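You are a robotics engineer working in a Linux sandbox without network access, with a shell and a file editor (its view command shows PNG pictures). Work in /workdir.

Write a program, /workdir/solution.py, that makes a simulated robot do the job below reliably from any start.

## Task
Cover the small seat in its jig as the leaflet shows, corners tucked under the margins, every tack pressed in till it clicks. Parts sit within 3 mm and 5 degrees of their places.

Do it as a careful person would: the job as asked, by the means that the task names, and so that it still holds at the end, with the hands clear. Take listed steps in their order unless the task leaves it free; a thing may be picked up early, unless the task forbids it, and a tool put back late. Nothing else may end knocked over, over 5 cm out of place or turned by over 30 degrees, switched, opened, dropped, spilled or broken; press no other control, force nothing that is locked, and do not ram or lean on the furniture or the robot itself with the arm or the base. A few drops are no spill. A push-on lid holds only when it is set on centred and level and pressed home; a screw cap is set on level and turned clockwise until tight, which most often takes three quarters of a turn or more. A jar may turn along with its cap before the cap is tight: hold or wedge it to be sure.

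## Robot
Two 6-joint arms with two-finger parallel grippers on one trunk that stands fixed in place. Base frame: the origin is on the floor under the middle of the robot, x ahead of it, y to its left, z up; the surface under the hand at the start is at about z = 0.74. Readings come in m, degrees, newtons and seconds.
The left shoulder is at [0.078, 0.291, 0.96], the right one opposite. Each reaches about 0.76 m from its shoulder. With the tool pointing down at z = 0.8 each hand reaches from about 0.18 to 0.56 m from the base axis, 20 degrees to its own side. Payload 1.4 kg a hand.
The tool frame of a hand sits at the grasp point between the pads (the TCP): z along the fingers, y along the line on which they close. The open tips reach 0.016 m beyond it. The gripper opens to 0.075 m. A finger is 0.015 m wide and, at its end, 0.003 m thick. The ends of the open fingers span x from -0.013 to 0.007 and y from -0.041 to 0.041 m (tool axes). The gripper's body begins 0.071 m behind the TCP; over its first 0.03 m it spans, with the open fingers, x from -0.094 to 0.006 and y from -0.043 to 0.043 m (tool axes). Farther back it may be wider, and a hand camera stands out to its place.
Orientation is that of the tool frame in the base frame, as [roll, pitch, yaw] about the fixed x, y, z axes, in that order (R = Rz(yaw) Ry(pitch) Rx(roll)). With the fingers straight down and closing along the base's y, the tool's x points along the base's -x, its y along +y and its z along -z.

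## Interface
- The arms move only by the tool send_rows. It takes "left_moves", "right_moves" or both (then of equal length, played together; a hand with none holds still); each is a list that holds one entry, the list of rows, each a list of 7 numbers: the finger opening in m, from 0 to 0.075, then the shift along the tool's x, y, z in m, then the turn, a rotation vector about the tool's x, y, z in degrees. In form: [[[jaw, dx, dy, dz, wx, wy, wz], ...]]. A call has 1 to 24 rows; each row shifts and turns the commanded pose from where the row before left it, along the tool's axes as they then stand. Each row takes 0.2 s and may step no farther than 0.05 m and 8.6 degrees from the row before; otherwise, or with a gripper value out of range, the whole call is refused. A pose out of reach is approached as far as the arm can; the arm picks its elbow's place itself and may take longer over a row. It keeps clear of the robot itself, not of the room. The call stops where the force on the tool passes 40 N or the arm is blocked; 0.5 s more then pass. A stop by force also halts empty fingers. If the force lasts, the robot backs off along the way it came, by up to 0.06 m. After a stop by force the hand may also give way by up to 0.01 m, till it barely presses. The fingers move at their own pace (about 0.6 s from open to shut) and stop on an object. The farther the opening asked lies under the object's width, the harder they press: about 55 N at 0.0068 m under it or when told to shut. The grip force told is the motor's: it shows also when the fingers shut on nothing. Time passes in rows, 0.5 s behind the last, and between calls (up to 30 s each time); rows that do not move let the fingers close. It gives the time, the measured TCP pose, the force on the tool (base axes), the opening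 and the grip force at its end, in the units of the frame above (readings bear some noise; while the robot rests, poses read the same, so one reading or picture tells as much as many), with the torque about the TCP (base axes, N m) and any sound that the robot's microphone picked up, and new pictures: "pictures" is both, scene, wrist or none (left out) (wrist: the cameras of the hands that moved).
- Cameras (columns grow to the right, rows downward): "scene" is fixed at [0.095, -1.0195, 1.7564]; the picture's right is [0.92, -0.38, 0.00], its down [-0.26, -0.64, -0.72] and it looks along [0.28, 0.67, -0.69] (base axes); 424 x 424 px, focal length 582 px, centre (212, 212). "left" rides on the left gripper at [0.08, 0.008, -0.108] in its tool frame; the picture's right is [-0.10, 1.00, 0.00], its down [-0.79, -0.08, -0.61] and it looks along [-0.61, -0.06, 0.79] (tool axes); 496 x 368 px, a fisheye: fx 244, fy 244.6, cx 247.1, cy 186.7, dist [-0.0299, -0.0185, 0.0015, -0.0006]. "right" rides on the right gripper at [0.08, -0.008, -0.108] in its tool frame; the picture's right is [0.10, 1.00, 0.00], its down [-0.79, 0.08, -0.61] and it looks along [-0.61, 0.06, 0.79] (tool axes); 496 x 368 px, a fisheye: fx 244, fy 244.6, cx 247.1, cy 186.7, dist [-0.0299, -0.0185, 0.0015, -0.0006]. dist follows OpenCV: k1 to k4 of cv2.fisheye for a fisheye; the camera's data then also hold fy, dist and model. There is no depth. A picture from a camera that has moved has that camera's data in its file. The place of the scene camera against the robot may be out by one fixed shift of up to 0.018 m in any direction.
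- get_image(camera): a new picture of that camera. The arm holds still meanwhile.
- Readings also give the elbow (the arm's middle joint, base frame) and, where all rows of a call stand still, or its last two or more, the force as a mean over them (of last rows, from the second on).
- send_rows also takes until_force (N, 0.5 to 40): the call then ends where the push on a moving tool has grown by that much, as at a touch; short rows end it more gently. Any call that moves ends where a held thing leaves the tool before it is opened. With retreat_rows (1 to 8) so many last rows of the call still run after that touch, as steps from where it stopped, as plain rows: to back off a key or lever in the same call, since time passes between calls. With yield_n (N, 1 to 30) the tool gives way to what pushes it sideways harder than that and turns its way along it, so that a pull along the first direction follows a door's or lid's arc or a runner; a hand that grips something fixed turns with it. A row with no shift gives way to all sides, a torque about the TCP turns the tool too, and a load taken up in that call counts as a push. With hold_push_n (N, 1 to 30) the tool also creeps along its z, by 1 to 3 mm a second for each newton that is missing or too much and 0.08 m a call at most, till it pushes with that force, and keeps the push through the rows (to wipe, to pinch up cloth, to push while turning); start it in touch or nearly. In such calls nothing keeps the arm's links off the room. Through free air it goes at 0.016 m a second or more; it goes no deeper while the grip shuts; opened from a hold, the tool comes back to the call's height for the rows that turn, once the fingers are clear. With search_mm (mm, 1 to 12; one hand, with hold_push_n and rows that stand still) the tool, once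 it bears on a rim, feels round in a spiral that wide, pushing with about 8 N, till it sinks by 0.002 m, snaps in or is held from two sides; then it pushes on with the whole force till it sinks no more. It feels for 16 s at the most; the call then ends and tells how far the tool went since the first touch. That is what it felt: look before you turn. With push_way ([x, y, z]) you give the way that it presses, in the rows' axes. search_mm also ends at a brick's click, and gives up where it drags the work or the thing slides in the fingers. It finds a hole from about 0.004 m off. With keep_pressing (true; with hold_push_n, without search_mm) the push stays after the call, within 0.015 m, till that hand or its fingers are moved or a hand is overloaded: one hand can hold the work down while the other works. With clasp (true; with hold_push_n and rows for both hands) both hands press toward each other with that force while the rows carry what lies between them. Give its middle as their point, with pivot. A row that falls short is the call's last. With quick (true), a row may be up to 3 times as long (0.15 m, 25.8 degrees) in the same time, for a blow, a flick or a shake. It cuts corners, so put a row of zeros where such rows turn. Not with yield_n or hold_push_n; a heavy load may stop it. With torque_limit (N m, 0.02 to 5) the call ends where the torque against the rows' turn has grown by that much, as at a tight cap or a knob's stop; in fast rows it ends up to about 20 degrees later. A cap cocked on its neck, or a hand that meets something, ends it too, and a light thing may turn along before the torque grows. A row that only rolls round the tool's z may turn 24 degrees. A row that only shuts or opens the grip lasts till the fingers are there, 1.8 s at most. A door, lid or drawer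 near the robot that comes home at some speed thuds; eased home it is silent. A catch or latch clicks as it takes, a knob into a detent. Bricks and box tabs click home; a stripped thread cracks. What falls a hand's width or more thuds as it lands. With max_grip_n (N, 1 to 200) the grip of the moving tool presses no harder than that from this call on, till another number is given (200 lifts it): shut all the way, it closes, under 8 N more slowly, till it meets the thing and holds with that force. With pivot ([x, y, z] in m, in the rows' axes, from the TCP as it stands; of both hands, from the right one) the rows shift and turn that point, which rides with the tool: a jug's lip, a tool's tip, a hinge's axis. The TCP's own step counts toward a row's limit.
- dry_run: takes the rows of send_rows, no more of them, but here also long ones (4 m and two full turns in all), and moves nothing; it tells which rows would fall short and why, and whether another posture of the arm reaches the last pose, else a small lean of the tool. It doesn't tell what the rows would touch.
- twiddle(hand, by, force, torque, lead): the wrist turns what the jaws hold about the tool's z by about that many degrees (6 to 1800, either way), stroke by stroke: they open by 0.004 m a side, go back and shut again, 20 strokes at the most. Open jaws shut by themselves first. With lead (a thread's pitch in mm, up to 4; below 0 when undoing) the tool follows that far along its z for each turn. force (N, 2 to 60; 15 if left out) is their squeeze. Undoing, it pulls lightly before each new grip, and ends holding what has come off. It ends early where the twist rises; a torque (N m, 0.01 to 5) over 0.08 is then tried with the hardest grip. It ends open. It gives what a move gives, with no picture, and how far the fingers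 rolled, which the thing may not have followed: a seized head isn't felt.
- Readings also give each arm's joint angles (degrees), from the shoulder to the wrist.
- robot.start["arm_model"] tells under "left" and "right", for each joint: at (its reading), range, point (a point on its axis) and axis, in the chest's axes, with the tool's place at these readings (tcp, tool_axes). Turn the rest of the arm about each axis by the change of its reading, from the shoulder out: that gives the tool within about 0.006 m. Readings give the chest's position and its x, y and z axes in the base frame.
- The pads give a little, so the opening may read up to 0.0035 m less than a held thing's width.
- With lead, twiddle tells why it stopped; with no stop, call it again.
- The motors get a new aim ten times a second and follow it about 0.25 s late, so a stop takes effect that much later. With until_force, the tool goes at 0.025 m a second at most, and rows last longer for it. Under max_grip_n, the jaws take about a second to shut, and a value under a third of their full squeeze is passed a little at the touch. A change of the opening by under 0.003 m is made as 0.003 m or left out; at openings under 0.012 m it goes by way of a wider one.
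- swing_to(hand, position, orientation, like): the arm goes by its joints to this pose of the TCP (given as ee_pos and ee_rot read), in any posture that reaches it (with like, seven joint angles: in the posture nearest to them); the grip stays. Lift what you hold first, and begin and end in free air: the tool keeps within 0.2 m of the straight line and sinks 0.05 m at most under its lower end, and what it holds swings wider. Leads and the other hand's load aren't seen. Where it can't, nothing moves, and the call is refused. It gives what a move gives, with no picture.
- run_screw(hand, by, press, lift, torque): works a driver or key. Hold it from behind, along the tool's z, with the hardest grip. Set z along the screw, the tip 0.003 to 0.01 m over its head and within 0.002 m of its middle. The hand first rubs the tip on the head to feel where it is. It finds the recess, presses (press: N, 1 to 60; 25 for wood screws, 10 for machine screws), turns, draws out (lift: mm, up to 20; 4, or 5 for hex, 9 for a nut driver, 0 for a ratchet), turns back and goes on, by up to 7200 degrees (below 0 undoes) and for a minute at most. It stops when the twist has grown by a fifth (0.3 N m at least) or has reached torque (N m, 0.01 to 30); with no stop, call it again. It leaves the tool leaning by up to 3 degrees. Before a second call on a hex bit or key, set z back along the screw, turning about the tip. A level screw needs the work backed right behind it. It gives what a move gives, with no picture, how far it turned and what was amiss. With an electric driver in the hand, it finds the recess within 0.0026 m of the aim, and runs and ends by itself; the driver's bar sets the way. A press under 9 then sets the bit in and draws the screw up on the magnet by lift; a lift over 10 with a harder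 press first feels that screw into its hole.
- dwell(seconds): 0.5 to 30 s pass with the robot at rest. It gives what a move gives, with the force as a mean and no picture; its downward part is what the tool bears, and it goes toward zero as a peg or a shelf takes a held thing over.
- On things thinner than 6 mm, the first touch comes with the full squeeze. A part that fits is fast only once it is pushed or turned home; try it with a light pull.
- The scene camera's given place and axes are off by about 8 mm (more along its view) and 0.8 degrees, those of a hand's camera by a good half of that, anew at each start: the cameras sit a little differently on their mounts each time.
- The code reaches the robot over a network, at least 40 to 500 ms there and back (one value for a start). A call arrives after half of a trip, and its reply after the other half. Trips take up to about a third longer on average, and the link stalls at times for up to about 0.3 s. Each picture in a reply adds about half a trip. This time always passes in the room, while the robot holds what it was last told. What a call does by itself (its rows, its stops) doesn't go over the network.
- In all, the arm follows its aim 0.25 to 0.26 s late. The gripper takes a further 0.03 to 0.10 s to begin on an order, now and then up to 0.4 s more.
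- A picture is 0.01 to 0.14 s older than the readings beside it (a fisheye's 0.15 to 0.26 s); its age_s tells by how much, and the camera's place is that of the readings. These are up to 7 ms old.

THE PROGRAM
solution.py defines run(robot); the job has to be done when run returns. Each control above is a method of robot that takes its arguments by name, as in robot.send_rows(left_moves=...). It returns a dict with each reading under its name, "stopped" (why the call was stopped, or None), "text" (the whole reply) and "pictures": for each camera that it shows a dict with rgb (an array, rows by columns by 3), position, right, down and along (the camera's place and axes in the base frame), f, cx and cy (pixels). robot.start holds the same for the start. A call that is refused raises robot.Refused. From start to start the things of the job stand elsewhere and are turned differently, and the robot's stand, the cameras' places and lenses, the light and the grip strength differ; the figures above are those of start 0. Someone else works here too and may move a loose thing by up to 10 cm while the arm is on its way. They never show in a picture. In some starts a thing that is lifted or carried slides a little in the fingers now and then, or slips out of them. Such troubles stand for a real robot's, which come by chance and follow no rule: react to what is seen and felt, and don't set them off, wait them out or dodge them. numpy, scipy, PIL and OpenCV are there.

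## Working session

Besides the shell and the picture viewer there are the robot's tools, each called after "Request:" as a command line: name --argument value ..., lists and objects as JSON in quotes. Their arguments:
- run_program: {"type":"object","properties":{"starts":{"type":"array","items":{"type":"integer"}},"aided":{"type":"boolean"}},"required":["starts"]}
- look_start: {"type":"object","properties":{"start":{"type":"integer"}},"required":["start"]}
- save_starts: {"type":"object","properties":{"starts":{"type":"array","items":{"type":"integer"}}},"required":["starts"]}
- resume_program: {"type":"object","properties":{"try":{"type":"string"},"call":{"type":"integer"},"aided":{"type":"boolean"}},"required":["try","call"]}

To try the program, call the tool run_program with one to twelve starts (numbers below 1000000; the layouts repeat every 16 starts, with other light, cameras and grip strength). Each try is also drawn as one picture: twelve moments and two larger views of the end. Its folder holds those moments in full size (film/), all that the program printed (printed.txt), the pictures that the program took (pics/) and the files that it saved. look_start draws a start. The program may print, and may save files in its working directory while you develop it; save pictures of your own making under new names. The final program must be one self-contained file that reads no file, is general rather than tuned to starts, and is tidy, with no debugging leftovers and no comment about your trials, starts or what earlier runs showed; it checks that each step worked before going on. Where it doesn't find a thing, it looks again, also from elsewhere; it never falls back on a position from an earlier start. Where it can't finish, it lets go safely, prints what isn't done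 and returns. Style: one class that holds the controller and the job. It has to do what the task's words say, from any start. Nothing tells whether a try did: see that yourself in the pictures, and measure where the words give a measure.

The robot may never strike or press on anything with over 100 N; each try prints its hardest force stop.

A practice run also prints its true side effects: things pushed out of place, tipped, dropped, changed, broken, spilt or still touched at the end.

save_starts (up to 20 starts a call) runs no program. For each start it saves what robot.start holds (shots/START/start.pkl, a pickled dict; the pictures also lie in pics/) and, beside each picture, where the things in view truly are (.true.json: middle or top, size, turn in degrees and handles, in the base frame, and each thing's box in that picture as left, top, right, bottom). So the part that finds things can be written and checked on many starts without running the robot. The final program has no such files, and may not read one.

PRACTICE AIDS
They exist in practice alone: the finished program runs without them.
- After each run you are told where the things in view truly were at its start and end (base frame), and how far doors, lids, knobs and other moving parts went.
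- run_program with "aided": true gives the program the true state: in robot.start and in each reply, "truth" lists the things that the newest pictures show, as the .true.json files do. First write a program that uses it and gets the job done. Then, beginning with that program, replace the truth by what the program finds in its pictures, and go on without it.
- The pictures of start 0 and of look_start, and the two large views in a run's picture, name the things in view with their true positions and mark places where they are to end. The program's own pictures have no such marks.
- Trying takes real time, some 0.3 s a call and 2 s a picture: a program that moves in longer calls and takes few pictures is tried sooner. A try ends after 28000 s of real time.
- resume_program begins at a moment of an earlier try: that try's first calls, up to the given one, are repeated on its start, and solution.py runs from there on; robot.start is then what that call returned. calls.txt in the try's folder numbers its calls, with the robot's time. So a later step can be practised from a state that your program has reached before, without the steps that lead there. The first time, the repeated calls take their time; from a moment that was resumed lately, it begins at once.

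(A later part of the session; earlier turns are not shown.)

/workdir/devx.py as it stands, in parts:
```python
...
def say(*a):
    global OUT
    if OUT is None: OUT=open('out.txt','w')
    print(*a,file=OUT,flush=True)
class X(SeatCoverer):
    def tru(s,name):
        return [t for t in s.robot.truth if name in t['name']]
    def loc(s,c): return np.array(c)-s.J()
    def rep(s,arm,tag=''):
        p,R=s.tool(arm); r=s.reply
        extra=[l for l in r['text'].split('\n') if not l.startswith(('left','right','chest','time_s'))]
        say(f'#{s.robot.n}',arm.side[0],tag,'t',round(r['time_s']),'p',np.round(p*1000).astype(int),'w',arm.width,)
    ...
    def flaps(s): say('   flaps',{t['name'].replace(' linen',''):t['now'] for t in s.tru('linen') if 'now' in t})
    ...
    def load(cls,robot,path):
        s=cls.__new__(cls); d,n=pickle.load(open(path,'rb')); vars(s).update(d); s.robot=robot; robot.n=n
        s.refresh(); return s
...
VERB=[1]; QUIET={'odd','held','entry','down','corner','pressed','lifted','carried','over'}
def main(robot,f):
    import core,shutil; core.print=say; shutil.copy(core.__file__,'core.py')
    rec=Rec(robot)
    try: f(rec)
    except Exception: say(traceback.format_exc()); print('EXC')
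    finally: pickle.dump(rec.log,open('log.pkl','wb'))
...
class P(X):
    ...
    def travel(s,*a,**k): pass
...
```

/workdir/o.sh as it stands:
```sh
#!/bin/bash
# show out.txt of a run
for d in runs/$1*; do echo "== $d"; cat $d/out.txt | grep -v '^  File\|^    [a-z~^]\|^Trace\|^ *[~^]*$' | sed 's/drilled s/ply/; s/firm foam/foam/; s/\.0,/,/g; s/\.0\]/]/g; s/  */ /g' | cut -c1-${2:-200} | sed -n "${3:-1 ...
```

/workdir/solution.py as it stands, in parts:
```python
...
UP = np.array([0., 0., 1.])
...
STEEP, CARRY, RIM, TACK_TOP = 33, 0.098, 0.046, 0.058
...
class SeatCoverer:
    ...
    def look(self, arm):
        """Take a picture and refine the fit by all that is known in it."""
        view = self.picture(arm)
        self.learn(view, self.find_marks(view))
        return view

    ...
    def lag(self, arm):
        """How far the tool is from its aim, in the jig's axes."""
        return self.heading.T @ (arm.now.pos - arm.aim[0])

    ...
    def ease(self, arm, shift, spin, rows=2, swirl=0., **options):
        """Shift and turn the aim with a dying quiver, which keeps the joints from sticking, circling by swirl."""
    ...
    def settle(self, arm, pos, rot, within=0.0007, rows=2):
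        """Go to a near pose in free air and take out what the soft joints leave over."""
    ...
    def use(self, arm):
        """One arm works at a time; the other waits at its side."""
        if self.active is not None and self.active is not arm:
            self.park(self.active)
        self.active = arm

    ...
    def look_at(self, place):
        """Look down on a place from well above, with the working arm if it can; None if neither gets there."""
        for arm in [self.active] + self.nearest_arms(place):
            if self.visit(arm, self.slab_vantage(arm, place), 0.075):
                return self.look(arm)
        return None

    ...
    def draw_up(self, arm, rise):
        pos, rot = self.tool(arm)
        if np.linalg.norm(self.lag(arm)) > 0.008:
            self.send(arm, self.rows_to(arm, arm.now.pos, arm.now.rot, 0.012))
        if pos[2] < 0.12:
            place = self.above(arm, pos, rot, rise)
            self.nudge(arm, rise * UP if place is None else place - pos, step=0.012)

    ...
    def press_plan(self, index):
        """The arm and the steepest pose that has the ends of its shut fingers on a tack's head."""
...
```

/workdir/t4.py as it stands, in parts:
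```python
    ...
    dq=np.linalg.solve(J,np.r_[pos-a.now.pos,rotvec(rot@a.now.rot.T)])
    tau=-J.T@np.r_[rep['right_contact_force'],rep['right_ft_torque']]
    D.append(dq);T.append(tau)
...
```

```bash
cd /workdir && sed -n 1650,2075p core.py
```

```text
        spots = [np.array([x, y, HEAD_RADIUS]) for x in (-0.16, -0.18, -0.09) for y in np.arange(-0.42, 0.43, 0.03)]
        spots.sort(key=lambda spot: np.linalg.norm(spot) + 0.5 * np.linalg.norm(spot - start) + 0.1 * (spot[0] < -0.17))
        for head in spots:
            near = min([np.linalg.norm(tack.head - head) for tack in self.tacks], default=1)
            if near < 0.04 or box_gaps(head[None], self.obstacles()[2:]).min() < 0.022:
                continue
            yaws = np.arange(-133, 134, 7) if arm else np.array([90, -90, 45, -45, 135, -135])
            if arm:
                suits = [all(self.steep_grasp(arm, Bag(head=head + [shift, 0, 0], axis=tack_axis(yaw, 0), ground=0.))
                             for shift in (0.005, -0.005)) for yaw in yaws]
                leeway = distance_transform_cdt(np.r_[False, suits, False])[1:-1]
                yaws = [yaws[k] for k in np.argsort(-leeway) if leeway[k] > 1][:4]
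            for yaw in yaws:
                yield Bag(head=head, axis=tack_axis(yaw, 0), ground=0., tries=0)

    def lay_pose(self, arm, held, place, margin=0.0025):
        """The tool's pose that lays a held tack on its side at a place, or None."""
        for pitch in lay_pitches(held):
            rot = attitude(bearing(place.axis) - bearing(attitude(0, pitch) @ held.axis), pitch)
            pos = place.head - rot @ held.head
            pos[2] = 0.001 + max(tack_extent(rot @ held.axis, -UP) - (rot @ held.head)[2], finger_extent(rot, -UP))
            if self.clearance(pos, rot, 0.034, 0.) > margin and self.reaches(arm, pos, rot):
                return pos, rot
        return None

    def note_tacks(self, view, place):
        """Renew the list of loose tacks by a picture; it is trusted most round the place that it is aimed at.

        Shadows at the seat or the table's edge can look like tacks, so what shows there counts as tried and comes last.
        """
        taken = [self.hole_place(index) for index, state in enumerate(self.holes) if state != 'empty']
        taken += list(self.on_part(self.ply.part, FINGER_HOLES))
        seen = [tack for tack in self.see_tacks(view) if tack.head[0] < MAT_BACK
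                and np.linalg.norm((taken - tack.head)[:, :2], axis=1).min() > 0.018]
        for tack in seen:
            doubtful = bool(np.all(np.abs(tack.head[:2]) < (0.125, 0.145)) or tack.head[0] < TABLE_EDGE + 0.003)
            tack.tries = max([old.tries for old in self.tacks + self.phantoms
                              if np.linalg.norm(old.head - tack.head) < 0.018], default=2 * doubtful)
        unseen = [old for old in self.tacks if all(np.linalg.norm(old.head - tack.head) > 0.018 for tack in seen)]
        self.tacks = seen
        for old in unseen:
            if np.linalg.norm((old.head - place)[:2]) > 0.05 or self.patch(view, old.head).seen < 0.8:
                self.tacks.append(old)
            else:
                old.tries += 1
                self.phantoms.append(old)

    def view_ground(self, place, distance, turned=0):
        """Look down on a place for tacks; returns the picture, or None if neither arm gets there."""
        arms = self.nearest_arms(place + [0, 0.06 if self.active.side == 'left' else -0.06, 0])
        for arm in arms:
            if self.visit(arm, self.vantage(arm, place, distance, turned), 0.06):
                view = self.look(arm)
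                self.note_tacks(view, place)
                return view
        return None

    def seek_tacks(self, times):
        """Look over the front of the table; from the second time on farther afield and from other sides."""
        for side in (-1, 1) if self.active.side == 'right' else (1, -1):
            for x, y in TACK_GROUNDS if times else TACK_GROUNDS[:3]:
                if side * y > TABLE_END:
                    self.view_ground(np.array([x, side * y, 0.]), 0.23, side * (0, 0, 45, -45)[times % 4])

    def inspect(self, tack):
        """Look closely at a tack; from further sides unless it is plain how it lies."""
        last = None
        for turned in np.roll([0, 60, -60], -int(tack.tries > 1) * int(tack.tries)):
            place = tack.head
            view = self.view_ground(place, 0.17, turned)
            if view is None:
                continue
            tack = min(self.tacks, key=lambda other: np.linalg.norm(other.head - place), default=None)
            if tack is None or np.linalg.norm(tack.head - place) > 0.03:
                raise Trouble('a tack isn\'t where it was')
            self.note(self.active, 'inspect', tack, round(tack.score, 2), round(bearing(tack.axis)))
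            plain = tack.score > 0.9 and abs(tack.axis[2]) < 0.1 and unit(view.pos - tack.head)[2] > 0.9
            if plain or last is not None and last.axis @ tack.axis > 0.98:
                return tack
            last = tack
        raise Trouble('it isn\'t clear how a tack lies')

    def take_tack(self, arm, tack, grasp):
        """Take a tack and note its pose in the tool's axes."""
        self.use(arm)
        over = grasp.pos + (0.032 if tack.axis[2] > 0.5 else 0.026) * UP
        self.travel(arm, over, grasp.rot, jaw=grasp.jaw)
        self.close_in(arm, over, grasp.rot, within=0.003)
        view = self.look(arm)
        patch = self.patch(view, tack.head)
        hidden = patch.seen < 0.45 or patch.ray[2] > -0.6
        again = tack if hidden else self.fit_tack(view, project(view, tack.head), like=tack)
        if again.score < 0.45 or np.linalg.norm(again.head - tack.head) > (0.009 if again.score > 0.8 else 0.006):
            raise Trouble('a tack has moved')
        self.note(arm, 'again', again, grasp.kind, round(again.score, 2), np.round((again.head - tack.head) * 1000, 1))
        pos = grasp.pos + again.head - tack.head
        self.settle(arm, pos + (0.018 if tack.axis[2] > 0.5 else 0.012) * UP, grasp.rot, rows=2)
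        self.steer(arm, pos, grasp.rot, rows=5)
        self.grip(arm, 0., 25)
        if abs(arm.width - GRIP_WIDTHS[grasp.kind]) > 0.0017:
            raise Trouble('the fingers don\'t get hold of a tack')
        self.tacks = [other for other in self.tacks if other is not tack]
        arm.held = held = self.in_hand(Bag(head=again.head, axis=tack.axis), *self.tool(arm))
        held.width, held.tries, held.mishaps = arm.width, tack.tries, 0
        if grasp.kind != 'ends':
            held.head[1], held.axis = 0, unit(held.axis * [1, 0, 1])
        self.nudge(arm, 0.025 * UP)
        self.note(arm, 'lifted', held, np.round(held.head * 1000, 1))
        self.check_hold(arm, 'tack', held.width - 0.002)

    @staticmethod
    def in_hand(tack, pos, rot):
        return Bag(head=rot.T @ (tack.head - pos), axis=rot.T @ tack.axis)

    def lay_down(self, arm, places):
        """Lay the held tack down at the first of some places that suits the way it is held; returns that place."""
        for place in chain(islice(places, 40), self.lay_bys(None, self.tool(arm)[0])):
            pose = self.lay_pose(arm, arm.held, place, 0.0015)
            if pose is not None:
                break
        else:
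            raise Trouble('there is no room to lay a tack down')
        self.travel(arm, pose[0] + 0.02 * UP, pose[1])
        self.check_hold(arm, 'tack', arm.held.width - 0.002)
        self.steer(arm, *pose, rows=4)
        place.tries, arm.held = arm.held.tries, None
        self.tacks.append(place)
        self.let_go(arm, arm.width + 0.012)
        return place

    def plan_shift(self, tack):
        """The arm and the grasp that take a tack, and lay-bys for it, at best those of an arm with eyelets to fill."""
        pin_down = Bag(head=np.array([0., 0., 0.009]), axis=attitude(0, 90 - STEEP).T @ -UP)
        arms = self.nearest_arms(tack.head)
        grasps = {(grasp.kind, grasp.yaw, grasp.pitch): grasp
                  for grasp in sorted(self.grasps(tack), key=lambda grasp: grasp.merit)
                  if lay_pitches(self.in_hand(tack, grasp.pos, grasp.rot))}
        ways = sorted(product(grasps.values(), arms), key=lambda way: (way[1] is not arms[0]) - way[0].merit)
        ways = list(islice(((grasp, arm) for grasp, arm in ways if self.reaches(arm, grasp.pos, grasp.rot, 0.032)
                            and self.clearance(grasp.pos + 0.026 * UP, grasp.rot, grasp.jaw) > 0.003), 24))
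        ways = ways[min(max(tack.tries - 2, 0), len(ways) // 2):]
        users = [arm for arm in arms if self.choose_hole(arm, pin_down) is not None]
        everyone, self.tacks = self.tacks, [other for other in self.tacks if other is not tack]
        try:
            for user in users + [None]:
                places = self.lay_bys(user, tack.head)
                for grasp, arm in ways:
                    places, trials = tee(places)
                    held = self.in_hand(tack, grasp.pos, grasp.rot)
                    if any(self.lay_pose(arm, held, place) for place in islice(trials, 40)):
                        self.note(arm, 'shift', grasp.kind, round(grasp.yaw), grasp.pitch, round(grasp.merit, 1), user and user.side)
                        return arm, grasp, places
        finally:
            self.tacks = everyone
        raise Trouble('neither hand can get at a tack')

    def hole_place(self, index):
        """The mouth of an eyelet, as far over toward the hole beneath as is of use."""
        hole = self.on_part(self.ply.part, PLY_HOLES[index])
        eyelets = np.vstack([self.on_part(flap.part, flap.eyelets) for flap in self.margins])
        eyelet = eyelets[np.linalg.norm(eyelets - hole, axis=1).argmin()]
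        return np.r_[(0.6 * hole + 0.4 * eyelet)[:2], RIM + 0.001]

    def insert_pose(self, arm, held, index):
        """The tool's pose that has a held tack's point at the mouth of an eyelet, or None."""
        hole, pitch = self.hole_place(index), min(np.degrees(np.arctan2(held.axis[0], held.axis[2])), 53)
        for turned in (0, 15, -15, 30, -30, 45, -45):
            rot = attitude(self.radial(arm, hole) + turned, pitch)
            pos = hole - rot @ (held.head + PIN_END * held.axis)
            if (self.clearance(pos - 0.009 * UP, rot, 0.027, RIM) > 0.003 and self.stretch(arm, pos, rot) < 0.503
                    and self.reaches(arm, pos - 0.01 * UP, rot, 0.06)):
                return pos, rot
        return None

    def choose_hole(self, arm, held):
        """The empty eyelet that an arm should fill next: its own side and the back come first."""
        side = 1 if arm.side == 'left' else -1
        order = np.argsort(-PLY_HOLES @ [0.7, side, 0] + 0.3 * self.misses)
        return next((int(i) for i in order if self.holes[i] == 'empty' and self.insert_pose(arm, held, i)), None)

    def insert_tack(self, arm, index):
        """Stand the held tack in an eyelet, feeling round for the opening."""
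        held = arm.held
        pos, rot = self.insert_pose(arm, held, index) or (None, None)
        self.goal(arm, pos, rot)
        self.travel(arm, pos + 0.05 * UP, rot)
        self.look(arm)
        self.note(arm, 'carried', held, index)
        mouth = self.hole_place(index) - rot @ (held.head + PIN_END * held.axis)
        ahead, self.suspect = unit(rot[:, 2] * [1, 1, 0]), index
        for along, aside in FEELERS:
            self.check_hold(arm, 'tack', held.width - 0.002)
            pos = mouth + along * ahead + aside * np.cross(UP, ahead)
            self.settle(arm, pos + 0.004 * UP, rot, rows=2 if along or aside else 5)
            self.note(arm, 'over', held, np.round(self.hole_place(index) * 1000, 1))
            self.steer(arm, pos - 0.005 * UP, rot, rows=4)
            if self.tool(arm)[0][2] > pos[2] - 0.003:
                self.ease(arm, np.zeros(3), np.zeros(3), rows=10, swirl=0.002)
            if self.tool(arm)[0][2] < pos[2] - 0.003:
                self.ease(arm, -0.006 * UP, np.zeros(3), rows=6, swirl=0.001)
            self.note(arm, 'tried', held, round((pos[2] - self.tool(arm)[0][2]) * 1000, 1))
            if self.tool(arm)[0][2] < pos[2] - 0.007 or arm.width < held.width - 0.002:
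                arm.held = self.suspect = None
                if self.holes[index] == 'empty':
                    self.holes[index] = 'standing'
                self.let_go(arm, 0.026, 0.025)
                return
        self.misses[index] += 1
        raise Trouble('a tack doesn\'t go into its eyelet')

    def stand_tack(self, tack):
        """Bring a loose tack into an empty eyelet, by way of a lay-by if it lies awkwardly."""
        for _ in range(3):
            tack = self.inspect(tack)
            for arm in self.nearest_arms(tack.head):
                grasp = self.steep_grasp(arm, tack)
                index = grasp and self.choose_hole(arm, self.in_hand(tack, grasp.pos, grasp.rot))
                if index is not None:
                    self.take_tack(arm, tack, grasp)
                    self.insert_tack(arm, index)
                    return
            arm, grasp, places = self.plan_shift(tack)
            self.take_tack(arm, tack, grasp)
            tack = self.lay_down(arm, places)
        raise Trouble('a tack doesn\'t come to lie right')

    def press_plan(self, index):
        """The arm and the steepest pose that has the ends of its shut fingers on a tack's head."""
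        top = np.r_[self.hole_place(index)[:2], TACK_TOP]
        ways = product(self.arms.values(), (5, 15, 22, 28, 33, 38, 43, 48, 53), (0, 20, -20))
        for arm, pitch, turned in sorted(ways, key=lambda way: way[1] + 12 * (way[0] is not self.active)):
            rot = attitude(self.radial(arm, top) + turned, pitch)
            points = SHUT_FINGERS @ rot.T
            pos = top - points[points[:, 2] < points[:, 2].min() + 0.0003].mean(0)
            if (self.stretch(arm, pos, rot) < 0.495 and self.reaches(arm, pos - 0.01 * UP, rot, 0.045)
                    and self.clearance(pos + 0.006 * UP, rot, 0.) > 0.004 and self.clearance(pos, rot, None) > 0.006):
                self.note(arm, 'press', index, arm.side, pitch, turned)
                return arm, pos, rot
        raise Trouble('neither hand can press a tack')

    def shows_head(self, view, index):
        """Whether a picture shows a tack's head on an eyelet; None where it can't tell."""
        head = np.r_[self.hole_place(index)[:2], TACK_TOP - HEAD_HALF]
        patch = self.patch(view, head)
        if patch.seen < 0.6 or patch.distance > 0.27 or patch.ray[2] > -0.5:
            return None
        score = tack_match(patch, head[None], -UP[None])[0]
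        self.note(self.active, 'standing', index, round(score, 2))
        return bool(score > 0)

    def miss_tack(self, index):
        """Note that an eyelet has lost its tack, which may lie close by."""
        self.holes[index] = 'empty'
        self.misses[index] += 1
        self.tacks.append(Bag(head=self.hole_place(index) + HEAD_RADIUS * UP, axis=UP, ground=RIM, score=0, tries=0))

    def press_tack(self, index):
        """Press a standing tack till it clicks.

        The foam gives under a slow push, so the push is a brisk one. Leaning fingers tend to skid ahead, so they aim at
        the near side of the head and draw back a little.
        """
        arm, pos, rot = self.press_plan(index)
        self.use(arm)
        lean = rot[:, 2] * [1, 1, 0]
        for gap, further in RUN_UPS:
            self.travel(arm, pos + 0.025 * UP, rot, jaw=0.)
            if self.shows_head(self.look(arm), index) is False:
                self.miss_tack(index)
                raise Trouble('a tack doesn\'t stand in its eyelet')
            if self.holes[index] == 'home':
                return
            self.settle(arm, pos + gap * UP - 0.0105 * lean + further * unit(lean), rot, within=0.0012)
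            start, axes = arm.aim
            rows = self.rows_to(arm, start - (0.06 + gap) * (UP + 0.4 * self.heading @ lean), axes, 0.15)
            self.send(arm, rows + self.rows_to(arm, start + 0.01 * UP, axes, 0.15), rest=2, quick=True)
            self.note(arm, 'jab', gap)
            self.loosen()
            if self.reply['stopped']:
                self.let_go(arm, 0., 0.02)
        if self.holes[index] != 'home':
            self.suspect = index
            raise Trouble('a tack doesn\'t click')

    def flatten_margin(self):
        """Press down the margin of an eyelet that gave trouble: if it is lifted, it cocks a tack or keeps it out."""
        flap = next(flap for flap in self.margins if self.suspect in flap.holes)
        self.suspect = None
        self.fold(flap)
        self.loosen()

    def recover(self):
        """After a mishap: lay down a tack that is still held, or note about where it fell, and draw the hand up."""
        arm = self.active
        held = arm.held
        if held is not None and arm.width > 0.0012:
            held.mishaps += 1
            if held.mishaps < 4:
                self.draw_up(arm, 0.025)
                self.lay_down(arm, self.lay_bys(arm, self.tool(arm)[0]))
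                return
            self.nudge(arm, -self.tool(arm)[0][2] * UP, until_force=10)
        if held is not None:
            below = np.r_[self.tool(arm)[0][:2], 0]
            below[2] = self.ground_under(below) + HEAD_RADIUS
            self.tacks.append(Bag(head=below, axis=UP, ground=0., score=0, tries=0))
        arm.held = None
        self.let_go(arm, min(arm.width + 0.01, 0.075) if arm.jaw < arm.width - 0.002 else arm.jaw, 0.025)

    def check_tacks(self):
        """Look over the seat for a head on every eyelet."""
        unchecked = list(range(len(self.holes)))
        for index in range(len(self.holes)):
            view = self.look_at(self.hole_place(index) * [0.5, 0.5, 1]) if index in unchecked else None
            for other in list(unchecked) if view else ():
                shows = self.shows_head(view, other)
                if shows is not None:
                    unchecked.remove(other)
                    if not shows:
                        self.miss_tack(other)
        return all(state == 'home' for state in self.holes)

    def set_tacks(self):
        """Stand and press one tack after another. A press that keeps failing waits till no tack lies about."""
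        searches = 0
        for _ in range(90):
            filled = 'empty' not in self.holes
            if filled:
                self.tacks = []
            tacks = [tack for tack in self.tacks if tack.tries <= 2 * searches]
            standing = [i for i, state in enumerate(self.holes)
                        if state == 'standing' and self.presses[i] < (9 if filled else 3)]
            try:
                if self.active.held is not None:
                    self.recover()
                elif self.suspect is not None:
                    self.flatten_margin()
                elif standing:
                    self.presses[standing[0]] += 1
                    self.press_tack(standing[0])
                elif filled:
                    if self.check_tacks():
                        return
                    if 'empty' not in self.holes:
                        break
                elif tacks:
                    side = 1 if self.active.side == 'left' else -1
                    tack = min(tacks, key=lambda t: t.tries + abs(t.head[1]) + 0.8 * (side * t.head[1] < -0.05))
                    tack.tries += 1
                    self.stand_tack(tack)
                elif searches < 6:
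                    searches += 1
                    self.seek_tacks(searches - 1)
                else:
                    break
            except Trouble as trouble:
                print(f'{trouble}; going on')
                self.attempt(self.recover)
        raise Trouble(f'only {self.holes.count("home")} of the {len(self.holes)} tacks have clicked')

    @staticmethod
    def attempt(step, *arguments):
        try:
            step(*arguments)
        except Trouble as trouble:
            print(trouble)

    # ---------------------------------------------------------------- the job

    def slide_seat(self):
        """Take the ply by its finger holes and slide the whole seat to the middle of the jig."""
        plan = self.plan_carry(self.ply, self.foam.seated * UP, 0.)
        if plan is None:
            raise Trouble('neither arm can take the ply')
        arm, held, _ = plan
        self.use(arm)
        self.take_slab(arm, self.ply, held)
        pos, rot = self.tool(arm)
        offset = DRAG + [self.fit[self.ply.part][0], (pos + rot @ held.pos)[1], 0.]
        for _ in range(5):
            miss = (pos - offset - self.tool(arm)[0]) * [1, 1, 0]
            if np.linalg.norm(miss) < 0.0005 or np.linalg.norm(self.lag(arm)) > 0.012 or self.reply['stopped']:
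                break
            self.nudge(arm, miss, rest=2)
            self.note(arm, 'nudged', np.round(miss * 1000, 1), np.round((self.tool(arm)[0] - pos) * 1000, 1), np.round(self.lag(arm) * 1000, 1), self.reply[arm.side + '_contact_force'])
        self.note(arm, 'slid', offset, self.tool(arm)[0] - pos)
        for thing in [self.ply] + self.margins:
            self.fit[thing.part][:2] += (self.tool(arm)[0] - pos)[:2]

    def centre_seat(self):
        """Folding and pressing shove the seat about in its jig; bring it back, and check the tacks once more."""
        for _ in range(3):
            self.note(self.active, 'found', self.fit[self.ply.part])
            if np.linalg.norm(self.fit[self.ply.part][:2] + DRAG[:2]) < 0.0012:
                break
            self.attempt(self.slide_seat)
            self.let_go(self.active, 0.053)
            self.loosen()
            self.set_tacks()
        if np.linalg.norm(self.fit[self.ply.part][:2]) > 0.003:
            raise Trouble('the seat doesn\'t sit in the middle of its jig')

    def prepare(self):
        self.calibrate()
        self.seat_slab(self.foam)
        self.foam.part = None  # The ply is about to hide it, so it is a landmark no more.
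        self.seat_slab(self.ply)
        self.fold_flaps(self.corners)
        self.ply.covered = True
        self.fold_flaps(self.margins)

    def run(self):
        try:
            self.prepare()
            self.set_tacks()
            self.centre_seat()
            print('The seat is covered, and all ten tacks have clicked.')
        except Exception as trouble:
            print(f'Not done: {trouble}.')
            if self.active is not None:
                self.attempt(self.recover)
        if self.active is not None:
            self.attempt(self.park, self.active)
```

```bash
cd /workdir && cat devx.py && ls runs/076_start400 && sed -n 45,60p runs/076_start400/calls.txt | cut -c1-200 && ./o.sh 076 200 1,40
```

```text
import sys, pickle, os, traceback
sys.path.insert(0,os.environ.get('CORE','/workdir'))
from core import *
np.set_printoptions(precision=4,suppress=True,linewidth=200)
class Rec:
    "records calls"
    def __init__(s,robot):
        s.r=robot; s.start=robot.start; s.Refused=robot.Refused; s.log=[('start',{},robot.start)]; s.n=0; s.truth=robot.start.get('truth')
    def __getattr__(s,name):
        def f(**k):
            r=getattr(s.r,name)(**k); s.n+=1
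            s.log.append((name,k,{**r,'text':r['text'][-300:] if r.get('stopped') or r.get('heard') else '','pictures':{c:{**p,'rgb':None} for c,p in (r.get('pictures') or {}).items()}}))
            if 'truth' in r: s.truth=r['truth']
            if r.get('heard') or r.get('stopped'): say(f'   !{s.n}',r.get('heard'),str(r.get('stopped'))[:100],[l for l in r['text'].split('\n') if l.startswith('stops so')])
            return r
        return f
OUT=None
def say(*a):
    global OUT
    if OUT is None: OUT=open('out.txt','w')
    print(*a,file=OUT,flush=True)
class X(SeatCoverer):
    def tru(s,name):
        return [t for t in s.robot.truth if name in t['name']]
    def loc(s,c): return np.array(c)-s.J()
    def rep(s,arm,tag=''):
        p,R=s.tool(arm); r=s.reply
        extra=[l for l in r['text'].split('\n') if not l.startswith(('left','right','chest','time_s'))]
        say(f'#{s.robot.n}',arm.side[0],tag,'t',round(r['time_s']),'p',np.round(p*1000).astype(int),'w',arm.width,)
    def note(s,arm,tag,*a):
        if tag=='held' and a[0] is not None: a=(np.round(a[0][0]*1000,1),np.degrees(rotvec(a[0][1])).round(1))
        if tag in QUIET: return
        if a and isinstance(a[0],Bag):
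            p,R=s.tool(arm) if hasattr(a[0],'width') else (0,np.eye(3))
            h=p+R@a[0].head; ax=R@a[0].axis; s.rep(arm,tag+' '+' '.join(str(x) for x in a[1:])+s.near(h+0.007*ax,ax)); return
        s.rep(arm,tag+' '+' '.join(str(x) for x in a))
        if tag in ('found',): s.slabs()
    def near(s,p,ax=None):
        if s.robot.truth and s.tru('tack'):
            t=min(s.tru('tack'),key=lambda t:np.linalg.norm(s.loc(t['centre'])-p)); return f" | mid {np.round(p*1000).astype(int)} {round(np.degrees(np.arccos(np.clip(-ax[2],-1,1))))} err {np.round((p-s.loc(t['centre']))*1000,1)} {t['tilt']} |"
        return f" | mid {np.round(p*1000).astype(int)} |"
    def flaps(s): say('   flaps',{t['name'].replace(' linen',''):t['now'] for t in s.tru('linen') if 'now' in t})
    def save(s,name):
        d={k:v for k,v in vars(s).items() if k!='robot'}
        pickle.dump((d,s.robot.n),open(name+'.pkl','wb')); say('CHECKPOINT',name,s.robot.n)
    @classmethod
    def load(cls,robot,path):
        s=cls.__new__(cls); d,n=pickle.load(open(path,'rb')); vars(s).update(d); s.robot=robot; robot.n=n
        s.refresh(); return s
    def refresh(s):
        f=SeatCoverer.__new__(SeatCoverer); f.robot=Bag(start=pickle.load(open('/workdir/shots/0/start.pkl','rb'))); SeatCoverer.__init__(f,f.robot)
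        for k,v in vars(f).items():
            if not hasattr(s,k): setattr(s,k,v)
        for a,b in zip(s.corners+s.margins,f.corners+f.margins): a.holes=b.holes
        for n in ('foam','ply'):
            for k,v in vars(getattr(f,n)).items():
                if k not in ('part','covered'): setattr(getattr(s,n),k,v)
        s.boxes={k:(v if isinstance(v,list) else [v]) for k,v in s.boxes.items() if k not in ('seat','fixtures')}; s.boxes={'fixtures':FIXTURES,**s.boxes}; s.fixtures=FIXTURES
        for n in ('foam','ply'):
            if s.ply.covered: s.boxes.pop(n,None)
        for fl in s.corners+s.margins:
            if not hasattr(fl,'tries'): fl.tries=0
        for n,a in f.arms.items():
            for k,v in vars(a).items():
                if not hasattr(s.arms[n],k): setattr(s.arms[n],k,v)
    def snap(s,side): return s.robot.get_image(camera=side)
    def learn(s,v,m):
        arm=s.arms[v.side]; p0=s.tool(arm)[0]; n=SeatCoverer.learn(s,v,m)
        if VERB[0]: say('   look',v.side,len(m),n,'jump',np.round((s.tool(arm)[0]-p0)*1000,1))
        return n
    def slabs(s):
        if s.robot.truth: say('      truth',[(t['name'][:9],np.round((np.array(t['centre'])-s.J())*1000).tolist(),t['yaw'],t['tilt']) for t in s.tru('foam')+s.tru('ply')],{t['name'].replace(' linen',''):t['now'] for t in s.tru('linen') if abs(t.get('now',-35)+35)>1})
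    def J(s):
        c=np.array([[x,y,0.752] for x in (0.46,0.51,0.56) for y in (0.02,-0.03,-0.08,-0.13,-0.18)])
        return c[np.linalg.norm(c-s.origin,axis=1).argmin()]
VERB=[1]; QUIET={'odd','held','entry','down','corner','pressed','lifted','carried','over'}
def main(robot,f):
    import core,shutil; core.print=say; shutil.copy(core.__file__,'core.py')
    rec=Rec(robot)
    try: f(rec)
    except Exception: say(traceback.format_exc()); print('EXC')
    finally: pickle.dump(rec.log,open('log.pkl','wb'))
def cam_at(s,arm,cam,R):
    return np.array(cam)-R@arm.camera_pos,R

def draw_tacks(s,views,found,name,K=3):
    ims=[]
    for v,ts in zip(views,found):
        for t in ts:
            c=project(v,t.head); x,y=int(c[0]),int(c[1]); r=30
            im=cv2.getRectSubPix(v.rgb,(2*r+1,2*r+1),(x,y)); im=cv2.resize((255*(im/255).clip(0,1)**0.7).astype(np.uint8),None,fx=K,fy=K,interpolation=cv2.INTER_CUBIC)
            e1=unit(np.cross(t.axis,[0.3,0.2,1])); e2=np.cross(t.axis,e1); A=np.linspace(0,2*np.pi,24)[:,None]
            f=lambda P:((project(v,P)-[x-r,y-r]+0.5)*K-0.5).round().astype(np.int32)
            for k in (-1,1):
                for u in f(t.head+k*HEAD_HALF*t.axis+HEAD_RADIUS*(np.cos(A)*e1+np.sin(A)*e2)): cv2.circle(im,tuple(map(int,u)),0,(255,0,0))
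            cv2.polylines(im,[f(t.head+np.outer([HEAD_HALF,PIN_END],t.axis))],False,(255,0,0))
            cv2.putText(im,'%.2f %d %d %d'%(t.score,*(t.head*1000).round()),(0,10),0,0.4,(255,255,0)); ims.append(im)
    while len(ims)%10: ims.append(0*ims[0])
    cv2.imwrite(name,np.vstack([np.hstack(ims[i:i+10]) for i in range(0,len(ims),10)])[...,::-1])

class Replay:
    "plays the replies of a logged run back"
    class Refused(Exception): pass
    def __init__(s,run):
        s.log=pickle.load(open(f'/workdir/runs/{run}/log.pkl','rb')); s.start=s.log[0][2]; s.i=0; s.n=0; s.truth=s.start.get('truth')
        import glob
        P=[p for _,_,r in s.log[1:] for p in (r.get('pictures') or {}).values()]
        F=sorted(glob.glob(f'/workdir/runs/{run}/pics/*.png'),key=lambda f:int(os.path.basename(f).split('_')[0]))
        for p,f in zip(P[::-1],F[::-1]): p['file']=f
    def __getattr__(s,name):
        if name.startswith('__'): raise AttributeError(name)
        def f(**k):
            s.i+=1; s.n+=1
            if s.i>=len(s.log): raise StopIteration
            r=s.log[s.i][2]; s.truth=r.get('truth',s.truth)
            return {**r,'pictures':{c:{**p,'rgb':cv2.imread(p['file'])[...,::-1].copy()} for c,p in (r.get('pictures') or {}).items()}}
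        return f
def show_marks(s,v,marks=None):
    im=(255*(v.rgb/255).clip(0,1)**0.8).astype(np.uint8).copy()
    for m in (v.marks if marks is None else marks): cv2.circle(im,tuple(int(round(u)) for u in m[2]),5,(255,0,0),1)
    return im
def tile(ims,cols,name='/workdir/v/a.png'):
    ims=list(ims)
    while len(ims)%cols: ims.append(0*ims[0])
    cv2.imwrite(name,np.vstack([np.hstack(ims[i:i+cols]) for i in range(0,len(ims),cols)])[...,::-1])

class P(X):
    "plays only the pictures of a logged run back"
    def travel(s,*a,**k): pass
    def send(s,*a,**k): return s.reply
    def picture(s,arm):
        r=s.robot
        while True:
            r.i+=1; r.n=r.i; name,k,rep=r.log[r.i]; s.take(rep); r.truth=rep.get('truth',r.truth)
            nxt=r.log[r.i+1] if r.i+1<len(r.log) else None
            if rep.get('pictures') and not (nxt and nxt[1].get('pictures')): break
        side=list(rep['pictures'])[0]
        p=rep['pictures'][side]
        return s.make_view(s.arms[side],{**p,'rgb':cv2.imread(p['file'])[...,::-1].copy()})
calls.txt
cocked.pkl
core.py
film
film.png
log.pkl
out.txt
pics
printed.txt
solution.py
45 96.8 s send_rows
46 100.5 s send_rows
47 101.4 s send_rows
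48 104.5 s send_rows
49 107.4 s send_rows
50 111.0 s send_rows
51 113.2 s send_rows
52 114.1 s send_rows
53 117.6 s send_rows
54 118.5 s send_rows
55 121.2 s send_rows
56 122.1 s send_rows
57 125.6 s send_rows
58 128.1 s send_rows
59 130.6 s send_rows
60 135.2 s send_rows
== runs/076_start400
[ 0.0035 -0.0006 0.039 -0.0002 0.0349 -0.0019]
 flaps {'back margin': 69.8, 'front margin': 90.1, 'left margin': 90.6}
 tacks [([33, 101, 46], 0), ([32, -101, 46], 0), ([82, -59, 51], 20)]
CHECKPOINT cocked 51
#51 r press 0 right 22 0 t 932 p [ 4 6 132] w 0.075
#53 r standing 0 0.73 t 940 p [ 76 -64 97] w 0.0
 !56 None stopped in row 2 (right hand): the force on the tool passed its limit at 40 N (the readings are from ['stops so far: 2, the hardest at 40 N']
#56 r jab 0.009000000000000001 t 946 p [ 74 -64 72] w 0.0
#60 r standing 0 0.71 t 950 p [ 75 -63 100] w 0.0
#62 r jab 0.012 t 955 p [ 71 -64 97] w 0.0
#64 r standing 0 0.73 t 957 p [ 75 -62 98] w 0.0
#67 r jab 0.015 t 964 p [ 76 -61 111] w 0.0
#69 r standing 0 0.75 t 966 p [ 75 -62 99] w 0.0
 !72 None stopped in row 2 (right hand): the force on the tool passed its limit at 40 N (the readings are from ['stops so far: 3, the hardest at 40 N']
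#72 r jab 0.019 t 972 p [ 69 -64 71] w 0.0
#76 r standing 0 0.7 t 977 p [ 75 -62 100] w 0.0
 !79 None stopped in row 2 (right hand): the force on the tool passed its limit at 40 N (the readings are from ['stops so far: 4, the hardest at 40 N']
#79 r jab 0.024 t 983 p [ 72 -64 73] w 0.0
a tack doesn't click; going on
 flaps {'front margin': 90.5, 'back margin': 68.7, 'right margin': 91.1}
 tacks [([33, 101, 46], 0), ([33, -101, 46], 0), ([82, -59, 51], 21)]
#86 r fold back margin right [ 0.141 -0.081 0.076] [ 0.52 0.21 -0.83] [-0.77 -0.31 -0.56] t 991 p [ 1 -9 139] w 0.075
 flaps {'front margin': 90.6, 'back margin': 69.2, 'right margin': 91.2}
 tacks [([33, 101, 46], 0), ([32, -101, 46], 0), ([82, -59, 51], 21)]
#93 r press 0 right 22 0 t 1011 p [ -2 -6 138] w 0.075
#95 r standing 0 0.6 t 1019 p [ 75 -64 98] w 0.0
#99 r jab 0.009000000000000001 t 1028 p [ 74 -64 103] w 0.0
#101 r standing 0 0.6 t 1030 p [ 75 -64 96] w 0.0
#104 r jab 0.012 t 1037 p [ 71 -65 101] w 0.0
#106 r standing 0 0.54 t 1039 p [ 74 -65 97] w 0.0
#109 r jab 0.015 t 1046 p [ 76 -63 107] w 0.0
#111 r standing 0 0.57 t 1048 p [ 76 -64 97] w 0.0
#115 r jab 0.019 t 1058 p [ 72 -64 115] w 0.0
#117 r standing 0 0.62 t 1060 p [ 76 -64 98] w 0.0
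 !122 None stopped in row 2 (right hand): the force on the tool passed its limit at 40 N (the readings are from ['stops so far: 5, the hardest at 40 N']
#122 r jab 0.024 t 1071 p [ 73 -65 85] w 0.0
a tack doesn't click; going on
 flaps {'back margin': 69.6, 'front margin': 90.6, 'right margin': 91.2}
 tacks [([32, 101, 46], 0), ([33, -101, 46], 0), ([82, -59, 51], 20)]
#129 r fold back margin right [ 0.141 -0.081 0.076] [ 0.52 0.21 -0.83] [-0.77 -0.31 -0.56] t 1080 p [ 1 -8 145] w 0.075
```

```bash
cd /workdir && cat > dev_cock.py <<'EOF'
import sys; sys.path.insert(0,'/workdir')
from devx import *
class Y(X):
    def state(s):
        s.look_at(np.array([0.03,0,RIM]))
        s.flaps(); say('   tacks',[(np.round(s.loc(t['centre'])*1000).tolist(),t['tilt']) for t in s.tru('tack') if t['centre'][2]>0.78])
    def right_tack(s,index,flap,out,z0,z1,inn):
        arm,pos,rot=s.press_plan(index); s.use(arm)
        start=pos-out*flap.inward+z0*UP
        s.travel(arm,start+0.02*UP,rot,jaw=0.); s.look(arm)
        s.settle(arm,start,rot,within=0.0012); s.rep(arm,'start')
        s.ease(arm,s.heading@((out+inn)*flap.inward+(z1-z0)*UP),np.zeros(3),rows=8,swirl=0.001); s.rep(arm,'end '+str(s.lag(arm))+str(s.reply['right_contact_force']))
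        s.draw_up(arm,0.03)
def job(r):
    s=Y.load(r,'/workdir/runs/076_start400/cocked.pkl'); VERB[0]=0
    for arm in s.arms.values(): arm.aim=arm.now.pos,arm.now.rot
    f=s.margins[0]; i=[k for k in f.holes if s.holes[k]=='standing'][0]
    for args in ((0.008,0.008,-0.014,0.0),(0.02,0.0,-0.004,0.004),(0.012,0.007,-0.01,0.006)):
        say(args); s.right_tack(i,f,*args); s.state()
def run(robot): main(robot,job)
EOF
cp dev_cock.py solution.py
```

```text
(no output)
```

Request:
resume_program --try "076_start400" --call 51 --aided true

```text
start 400: the program ran to its end; ended at 116 s after 1 calls; force stops 0; side effects: sp foam is still touched; picture: runs/077_start400/film.png
truly, at the start (base frame, m): firm foam slab middle [0.535, 0.225, 0.775], turned -90.0 degrees; drilled seat ply middle [0.535, -0.385, 0.765], turned -90.0 degrees; press tack middle [0.369, 0.065, 0.76], turned 102.0 degrees; press tack middle [0.4, 0.233, 0.76], turned 176.0 degrees; press tack middle [0.331, 0.334, 0.76], turned -90.0 degrees; press tack middle [0.453, 0.385, 0.748], turned 67.0 degrees; press tack middle [0.41, 0.267, 0.76], turned 49.0 degrees; press tack middle [0.34, -0.099, 0.76], turned -162.0 degrees; press tack middle [0.287, -0.024, 0.751], turned 170.0 degrees; press tack middle [0.334, -0.478, 0.76], turned 177.0 degrees; press tack middle [0.323, -0.291, 0.76], turned -22.0 degrees; press tack middle [0.315, -0.232, 0.76], turned -87.0 degrees; front linen margin middle [0.403, -0.08, 0.812], turned to -35.1 degrees (shut -60.0, open 93.0); front left linen corner middle [0.418, 0.037, 0.811], turned to -35.1 degrees (shut -60.0, open 93.0); front right linen corner middle [0.418, -0.197, 0.811], turned to -35.1 degrees (shut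 -60.0, open 93.0); left linen margin middle [0.51, 0.051, 0.812], turned to -35.1 degrees (shut -60.0, open 93.0)
truly, at the end (base frame, m): firm foam slab middle [0.531, 0.225, 0.859], turned -90.0 degrees; drilled seat ply middle [0.535, -0.385, 0.765], turned -90.0 degrees; press tack middle [0.372, 0.065, 0.76], turned 15.0 degrees; press tack middle [0.4, 0.236, 0.76], turned 90.0 degrees; press tack middle [0.335, 0.334, 0.76], turned -3.0 degrees; press tack middle [0.453, 0.385, 0.748], turned 67.0 degrees; press tack middle [0.413, 0.265, 0.76], turned -37.0 degrees; press tack middle [0.342, -0.102, 0.76], turned -75.0 degrees; press tack middle [0.287, -0.024, 0.751], turned 170.0 degrees; press tack middle [0.334, -0.475, 0.76], turned 90.0 degrees; press tack middle [0.325, -0.288, 0.76], turned 65.0 degrees; press tack middle [0.318, -0.232, 0.76], turned 0.0 degrees; left linen margin middle [0.51, 0.051, 0.812], turned to -35.1 degrees (shut -60.0, open 93.0); back left linen corner middle [0.602, 0.037, 0.811], turned to -35.1 degrees (shut -60.0, open 93.0); front left linen corner middle [0.418, 0.037, 0.811], turned to -35.2 degrees (shut -60.0, open 93.0); back linen margin middle [0.616, -0.08, 0.812], turned to -35.1 degrees (shut -60.0, open 93.0)
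truly, parts that move: front linen margin turns from -60 (shut) to 93 (open) degrees: -35.1 at the start, -35.1 to -35.1 on the way, -35.1 at the end; front left linen corner turns from -60 (shut) to 93 (open) degrees: -35.1 at the start, -35.2 to -35.1 on the way, -35.2 at the end; front right linen corner turns from -60 (shut) to 93 (open) degrees: -35.1 at the start, -35.1 to -35.1 on the way, -35.1 at the end; left linen margin turns from -60 (shut) to 93 (open) degrees: -35.1 at the start, -35.1 to -35.1 on the way, -35.1 at the end; back left linen corner turns from -60 (shut) to 93 (open) degrees: -35.1 at the start, -35.1 to -35.1 on the way, -35.1 at the end; yellow air stapler magazine slide slides from 0 (shut) to 110 (open) mm: 0 at the start, 0 to 0 on the way, 0 at the end; yellow air stapler trigger turns from 0 (shut) to 14 (open) degrees: -0 at the start, -0 to -0 on the way, -0 at the end; right linen margin turns from -60 (shut) to 93 (open) degrees: -35.1 at the start, -35.1 to -35.1 on the way, -35.1 at the end
EXC
```

```bash
cd /workdir && sed -n '360,366p' runs/076_start400/calls.txt; cat runs/077_start400/out.txt | tail -5
```

```text
360 928.6 s send_rows
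361 929.5 s send_rows
362 931.6 s send_rows
363 932.5 s send_rows
364 938.6 s send_rows
365 939.5 s send_rows
366 942.2 s send_rows
    ~~~~~~~~^^^^^^^^^^^^^^^^^^^^^^^^^^^^^^
  File "/workdir/core.py", line 1175, in travel
    raise Trouble(f'the {arm.side} arm fell short of its place')
core.Trouble: the right arm fell short of its place
```

Request:
resume_program --try "076_start400" --call 363 --aided true

```text
start 400: the program ran to its end; ended at 998 s after 26 calls; force stops 1, the hardest at 40 N; side effects: none; picture: runs/078_start400/film.png
truly, at the start (base frame, m): firm foam slab middle [0.535, 0.225, 0.775], turned -90.0 degrees; drilled seat ply middle [0.535, -0.385, 0.765], turned -90.0 degrees; press tack middle [0.369, 0.065, 0.76], turned 102.0 degrees; press tack middle [0.4, 0.233, 0.76], turned 176.0 degrees; press tack middle [0.331, 0.334, 0.76], turned -90.0 degrees; press tack middle [0.453, 0.385, 0.748], turned 67.0 degrees; press tack middle [0.41, 0.267, 0.76], turned 49.0 degrees; press tack middle [0.34, -0.099, 0.76], turned -162.0 degrees; press tack middle [0.287, -0.024, 0.751], turned 170.0 degrees; press tack middle [0.334, -0.478, 0.76], turned 177.0 degrees; press tack middle [0.323, -0.291, 0.76], turned -22.0 degrees; press tack middle [0.315, -0.232, 0.76], turned -87.0 degrees; front linen margin middle [0.403, -0.08, 0.812], turned to -35.1 degrees (shut -60.0, open 93.0); front left linen corner middle [0.418, 0.037, 0.811], turned to -35.1 degrees (shut -60.0, open 93.0); front right linen corner middle [0.418, -0.197, 0.811], turned to -35.1 degrees (shut -60.0, open 93.0); left linen margin middle [0.51, 0.051, 0.812], turned to -35.1 degrees (shut -60.0, open 93.0)
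truly, at the end (base frame, m): firm foam slab middle [0.511, -0.08, 0.771], turned -90.0 degrees; drilled seat ply middle [0.512, -0.08, 0.79], turned -90.0 degrees; press tack middle [0.372, 0.065, 0.76], turned 15.0 degrees; press tack middle [0.4, 0.236, 0.76], turned 90.0 degrees; press tack middle [0.335, 0.334, 0.76], turned -3.0 degrees; press tack middle [0.453, 0.385, 0.748], turned 67.0 degrees; press tack middle [0.413, 0.265, 0.76], turned -37.0 degrees; press tack middle [0.542, 0.021, 0.798], turned 125.0 degrees; press tack middle [0.542, -0.181, 0.798], turned -101.0 degrees; press tack middle [0.334, -0.475, 0.76], turned 90.0 degrees; press tack middle [0.325, -0.288, 0.76], turned 65.0 degrees; press tack middle [0.592, -0.139, 0.803], turned 164.0 degrees; front linen margin middle [0.432, -0.08, 0.798], turned to 90.3 degrees (shut -60.0, open 93.0); back linen margin middle [0.592, -0.08, 0.804], turned to 68.8 degrees (shut -60.0, open 93.0); sewn linen cover middle [0.511, -0.08, 0.774], turned -90.0 degrees; right linen margin middle [0.511, -0.184, 0.798], turned to 91.2 degrees (shut -60.0, open 93.0)
truly, parts that move: front linen margin turns from -60 (shut) to 93 (open) degrees: -35.1 at the start, -35.9 to 91.2 on the way, 90.3 at the end; front left linen corner turns from -60 (shut) to 93 (open) degrees: -35.1 at the start, -35.7 to 91.3 on the way, 90.1 at the end; front right linen corner turns from -60 (shut) to 93 (open) degrees: -35.1 at the start, -35.6 to 92.2 on the way, 89.7 at the end; left linen margin turns from -60 (shut) to 93 (open) degrees: -35.1 at the start, -35.7 to 91.9 on the way, 90.6 at the end; back left linen corner turns from -60 (shut) to 93 (open) degrees: -35.1 at the start, -35.6 to 91.2 on the way,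 90.6 at the end; yellow air stapler magazine slide slides from 0 (shut) to 110 (open) mm: 0 at the start, 0 to 0 on the way, 0 at the end; yellow air stapler trigger turns from 0 (shut) to 14 (open) degrees: -0 at the start, -0 to -0 on the way, -0 at the end; right linen margin turns from -60 (shut) to 93 (open) degrees: -35.1 at the start, -35.5 to 92 on the way, 91.2 at the end
```

```bash
cd /workdir && ./o.sh 078
```

```text
== runs/078_start400
(0.008, 0.008, -0.014, 0.0)
#51 r press 0 right 22 0 t 932 p [ 4 6 132] w 0.075
#55 r start t 945 p [ 84 -63 82] w 0.0
#56 r end [0.0116 0.0005 0.0101][0, -0.5, 1.5] t 948 p [ 86 -61 72] w 0.0
 flaps {'front margin': 90.2, 'back margin': 69.1, 'right margin': 91.2}
 tacks [([32, 101, 46], 0), ([32, -101, 46], 0), ([82, -59, 51], 21)]
(0.02, 0, -0.004, 0.004)
#60 r press 0 right 22 0 t 954 p [ 1 -7 140] w 0.0747
#63 r start t 965 p [ 96 -63 72] w 0.0
#64 r end [ 0.0014 -0.0037 -0.0001][-4.9, -2.1, -0.1] t 969 p [ 74 -68 71] w 0.0
 flaps {'front margin': 90.3, 'back margin': 68.9, 'right margin': 91.2}
 tacks [([32, 101, 46], 0), ([32, -101, 46], 0), ([82, -59, 51], 21)]
(0.012, 0.007, -0.01, 0.006)
#67 r press 0 right 22 0 t 973 p [ 0 -7 140] w 0.0747
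#72 r start t 989 p [ 89 -63 82] w 0.0
#73 r end [ 0.008 -0.0001 0.0075][-0.4, 0, 3.5] t 992 p [ 78 -64 74] w 0.0
 flaps {'front margin': 90.3, 'back margin': 68.8, 'right margin': 91.2}
 tacks [([32, 101, 46], 0), ([32, -101, 46], 0), ([82, -59, 51], 21)]
```

```bash
cd /workdir && ls runs/078_start400/pics | tail; python - <<'EOF'
import cv2,glob,numpy as np,os
F=sorted(glob.glob('/workdir/runs/078_start400/pics/*.png'),key=lambda f:int(os.path.basename(f).split('_')[0]))[-6:]
ims=[cv2.resize(cv2.imread(f)[60:260,130:380],None,fx=2,fy=2,interpolation=cv2.INTER_CUBIC) for f in F]
cv2.imwrite('/workdir/v/a.png',np.vstack([np.hstack(ims[:3]),np.hstack(ims[3:])]))
EOF
```

```text
427_right.json
427_right.png
430_right.json
430_right.png
435_right.json
435_right.png
437_right.json
437_right.png
445_right.json
445_right.png
```

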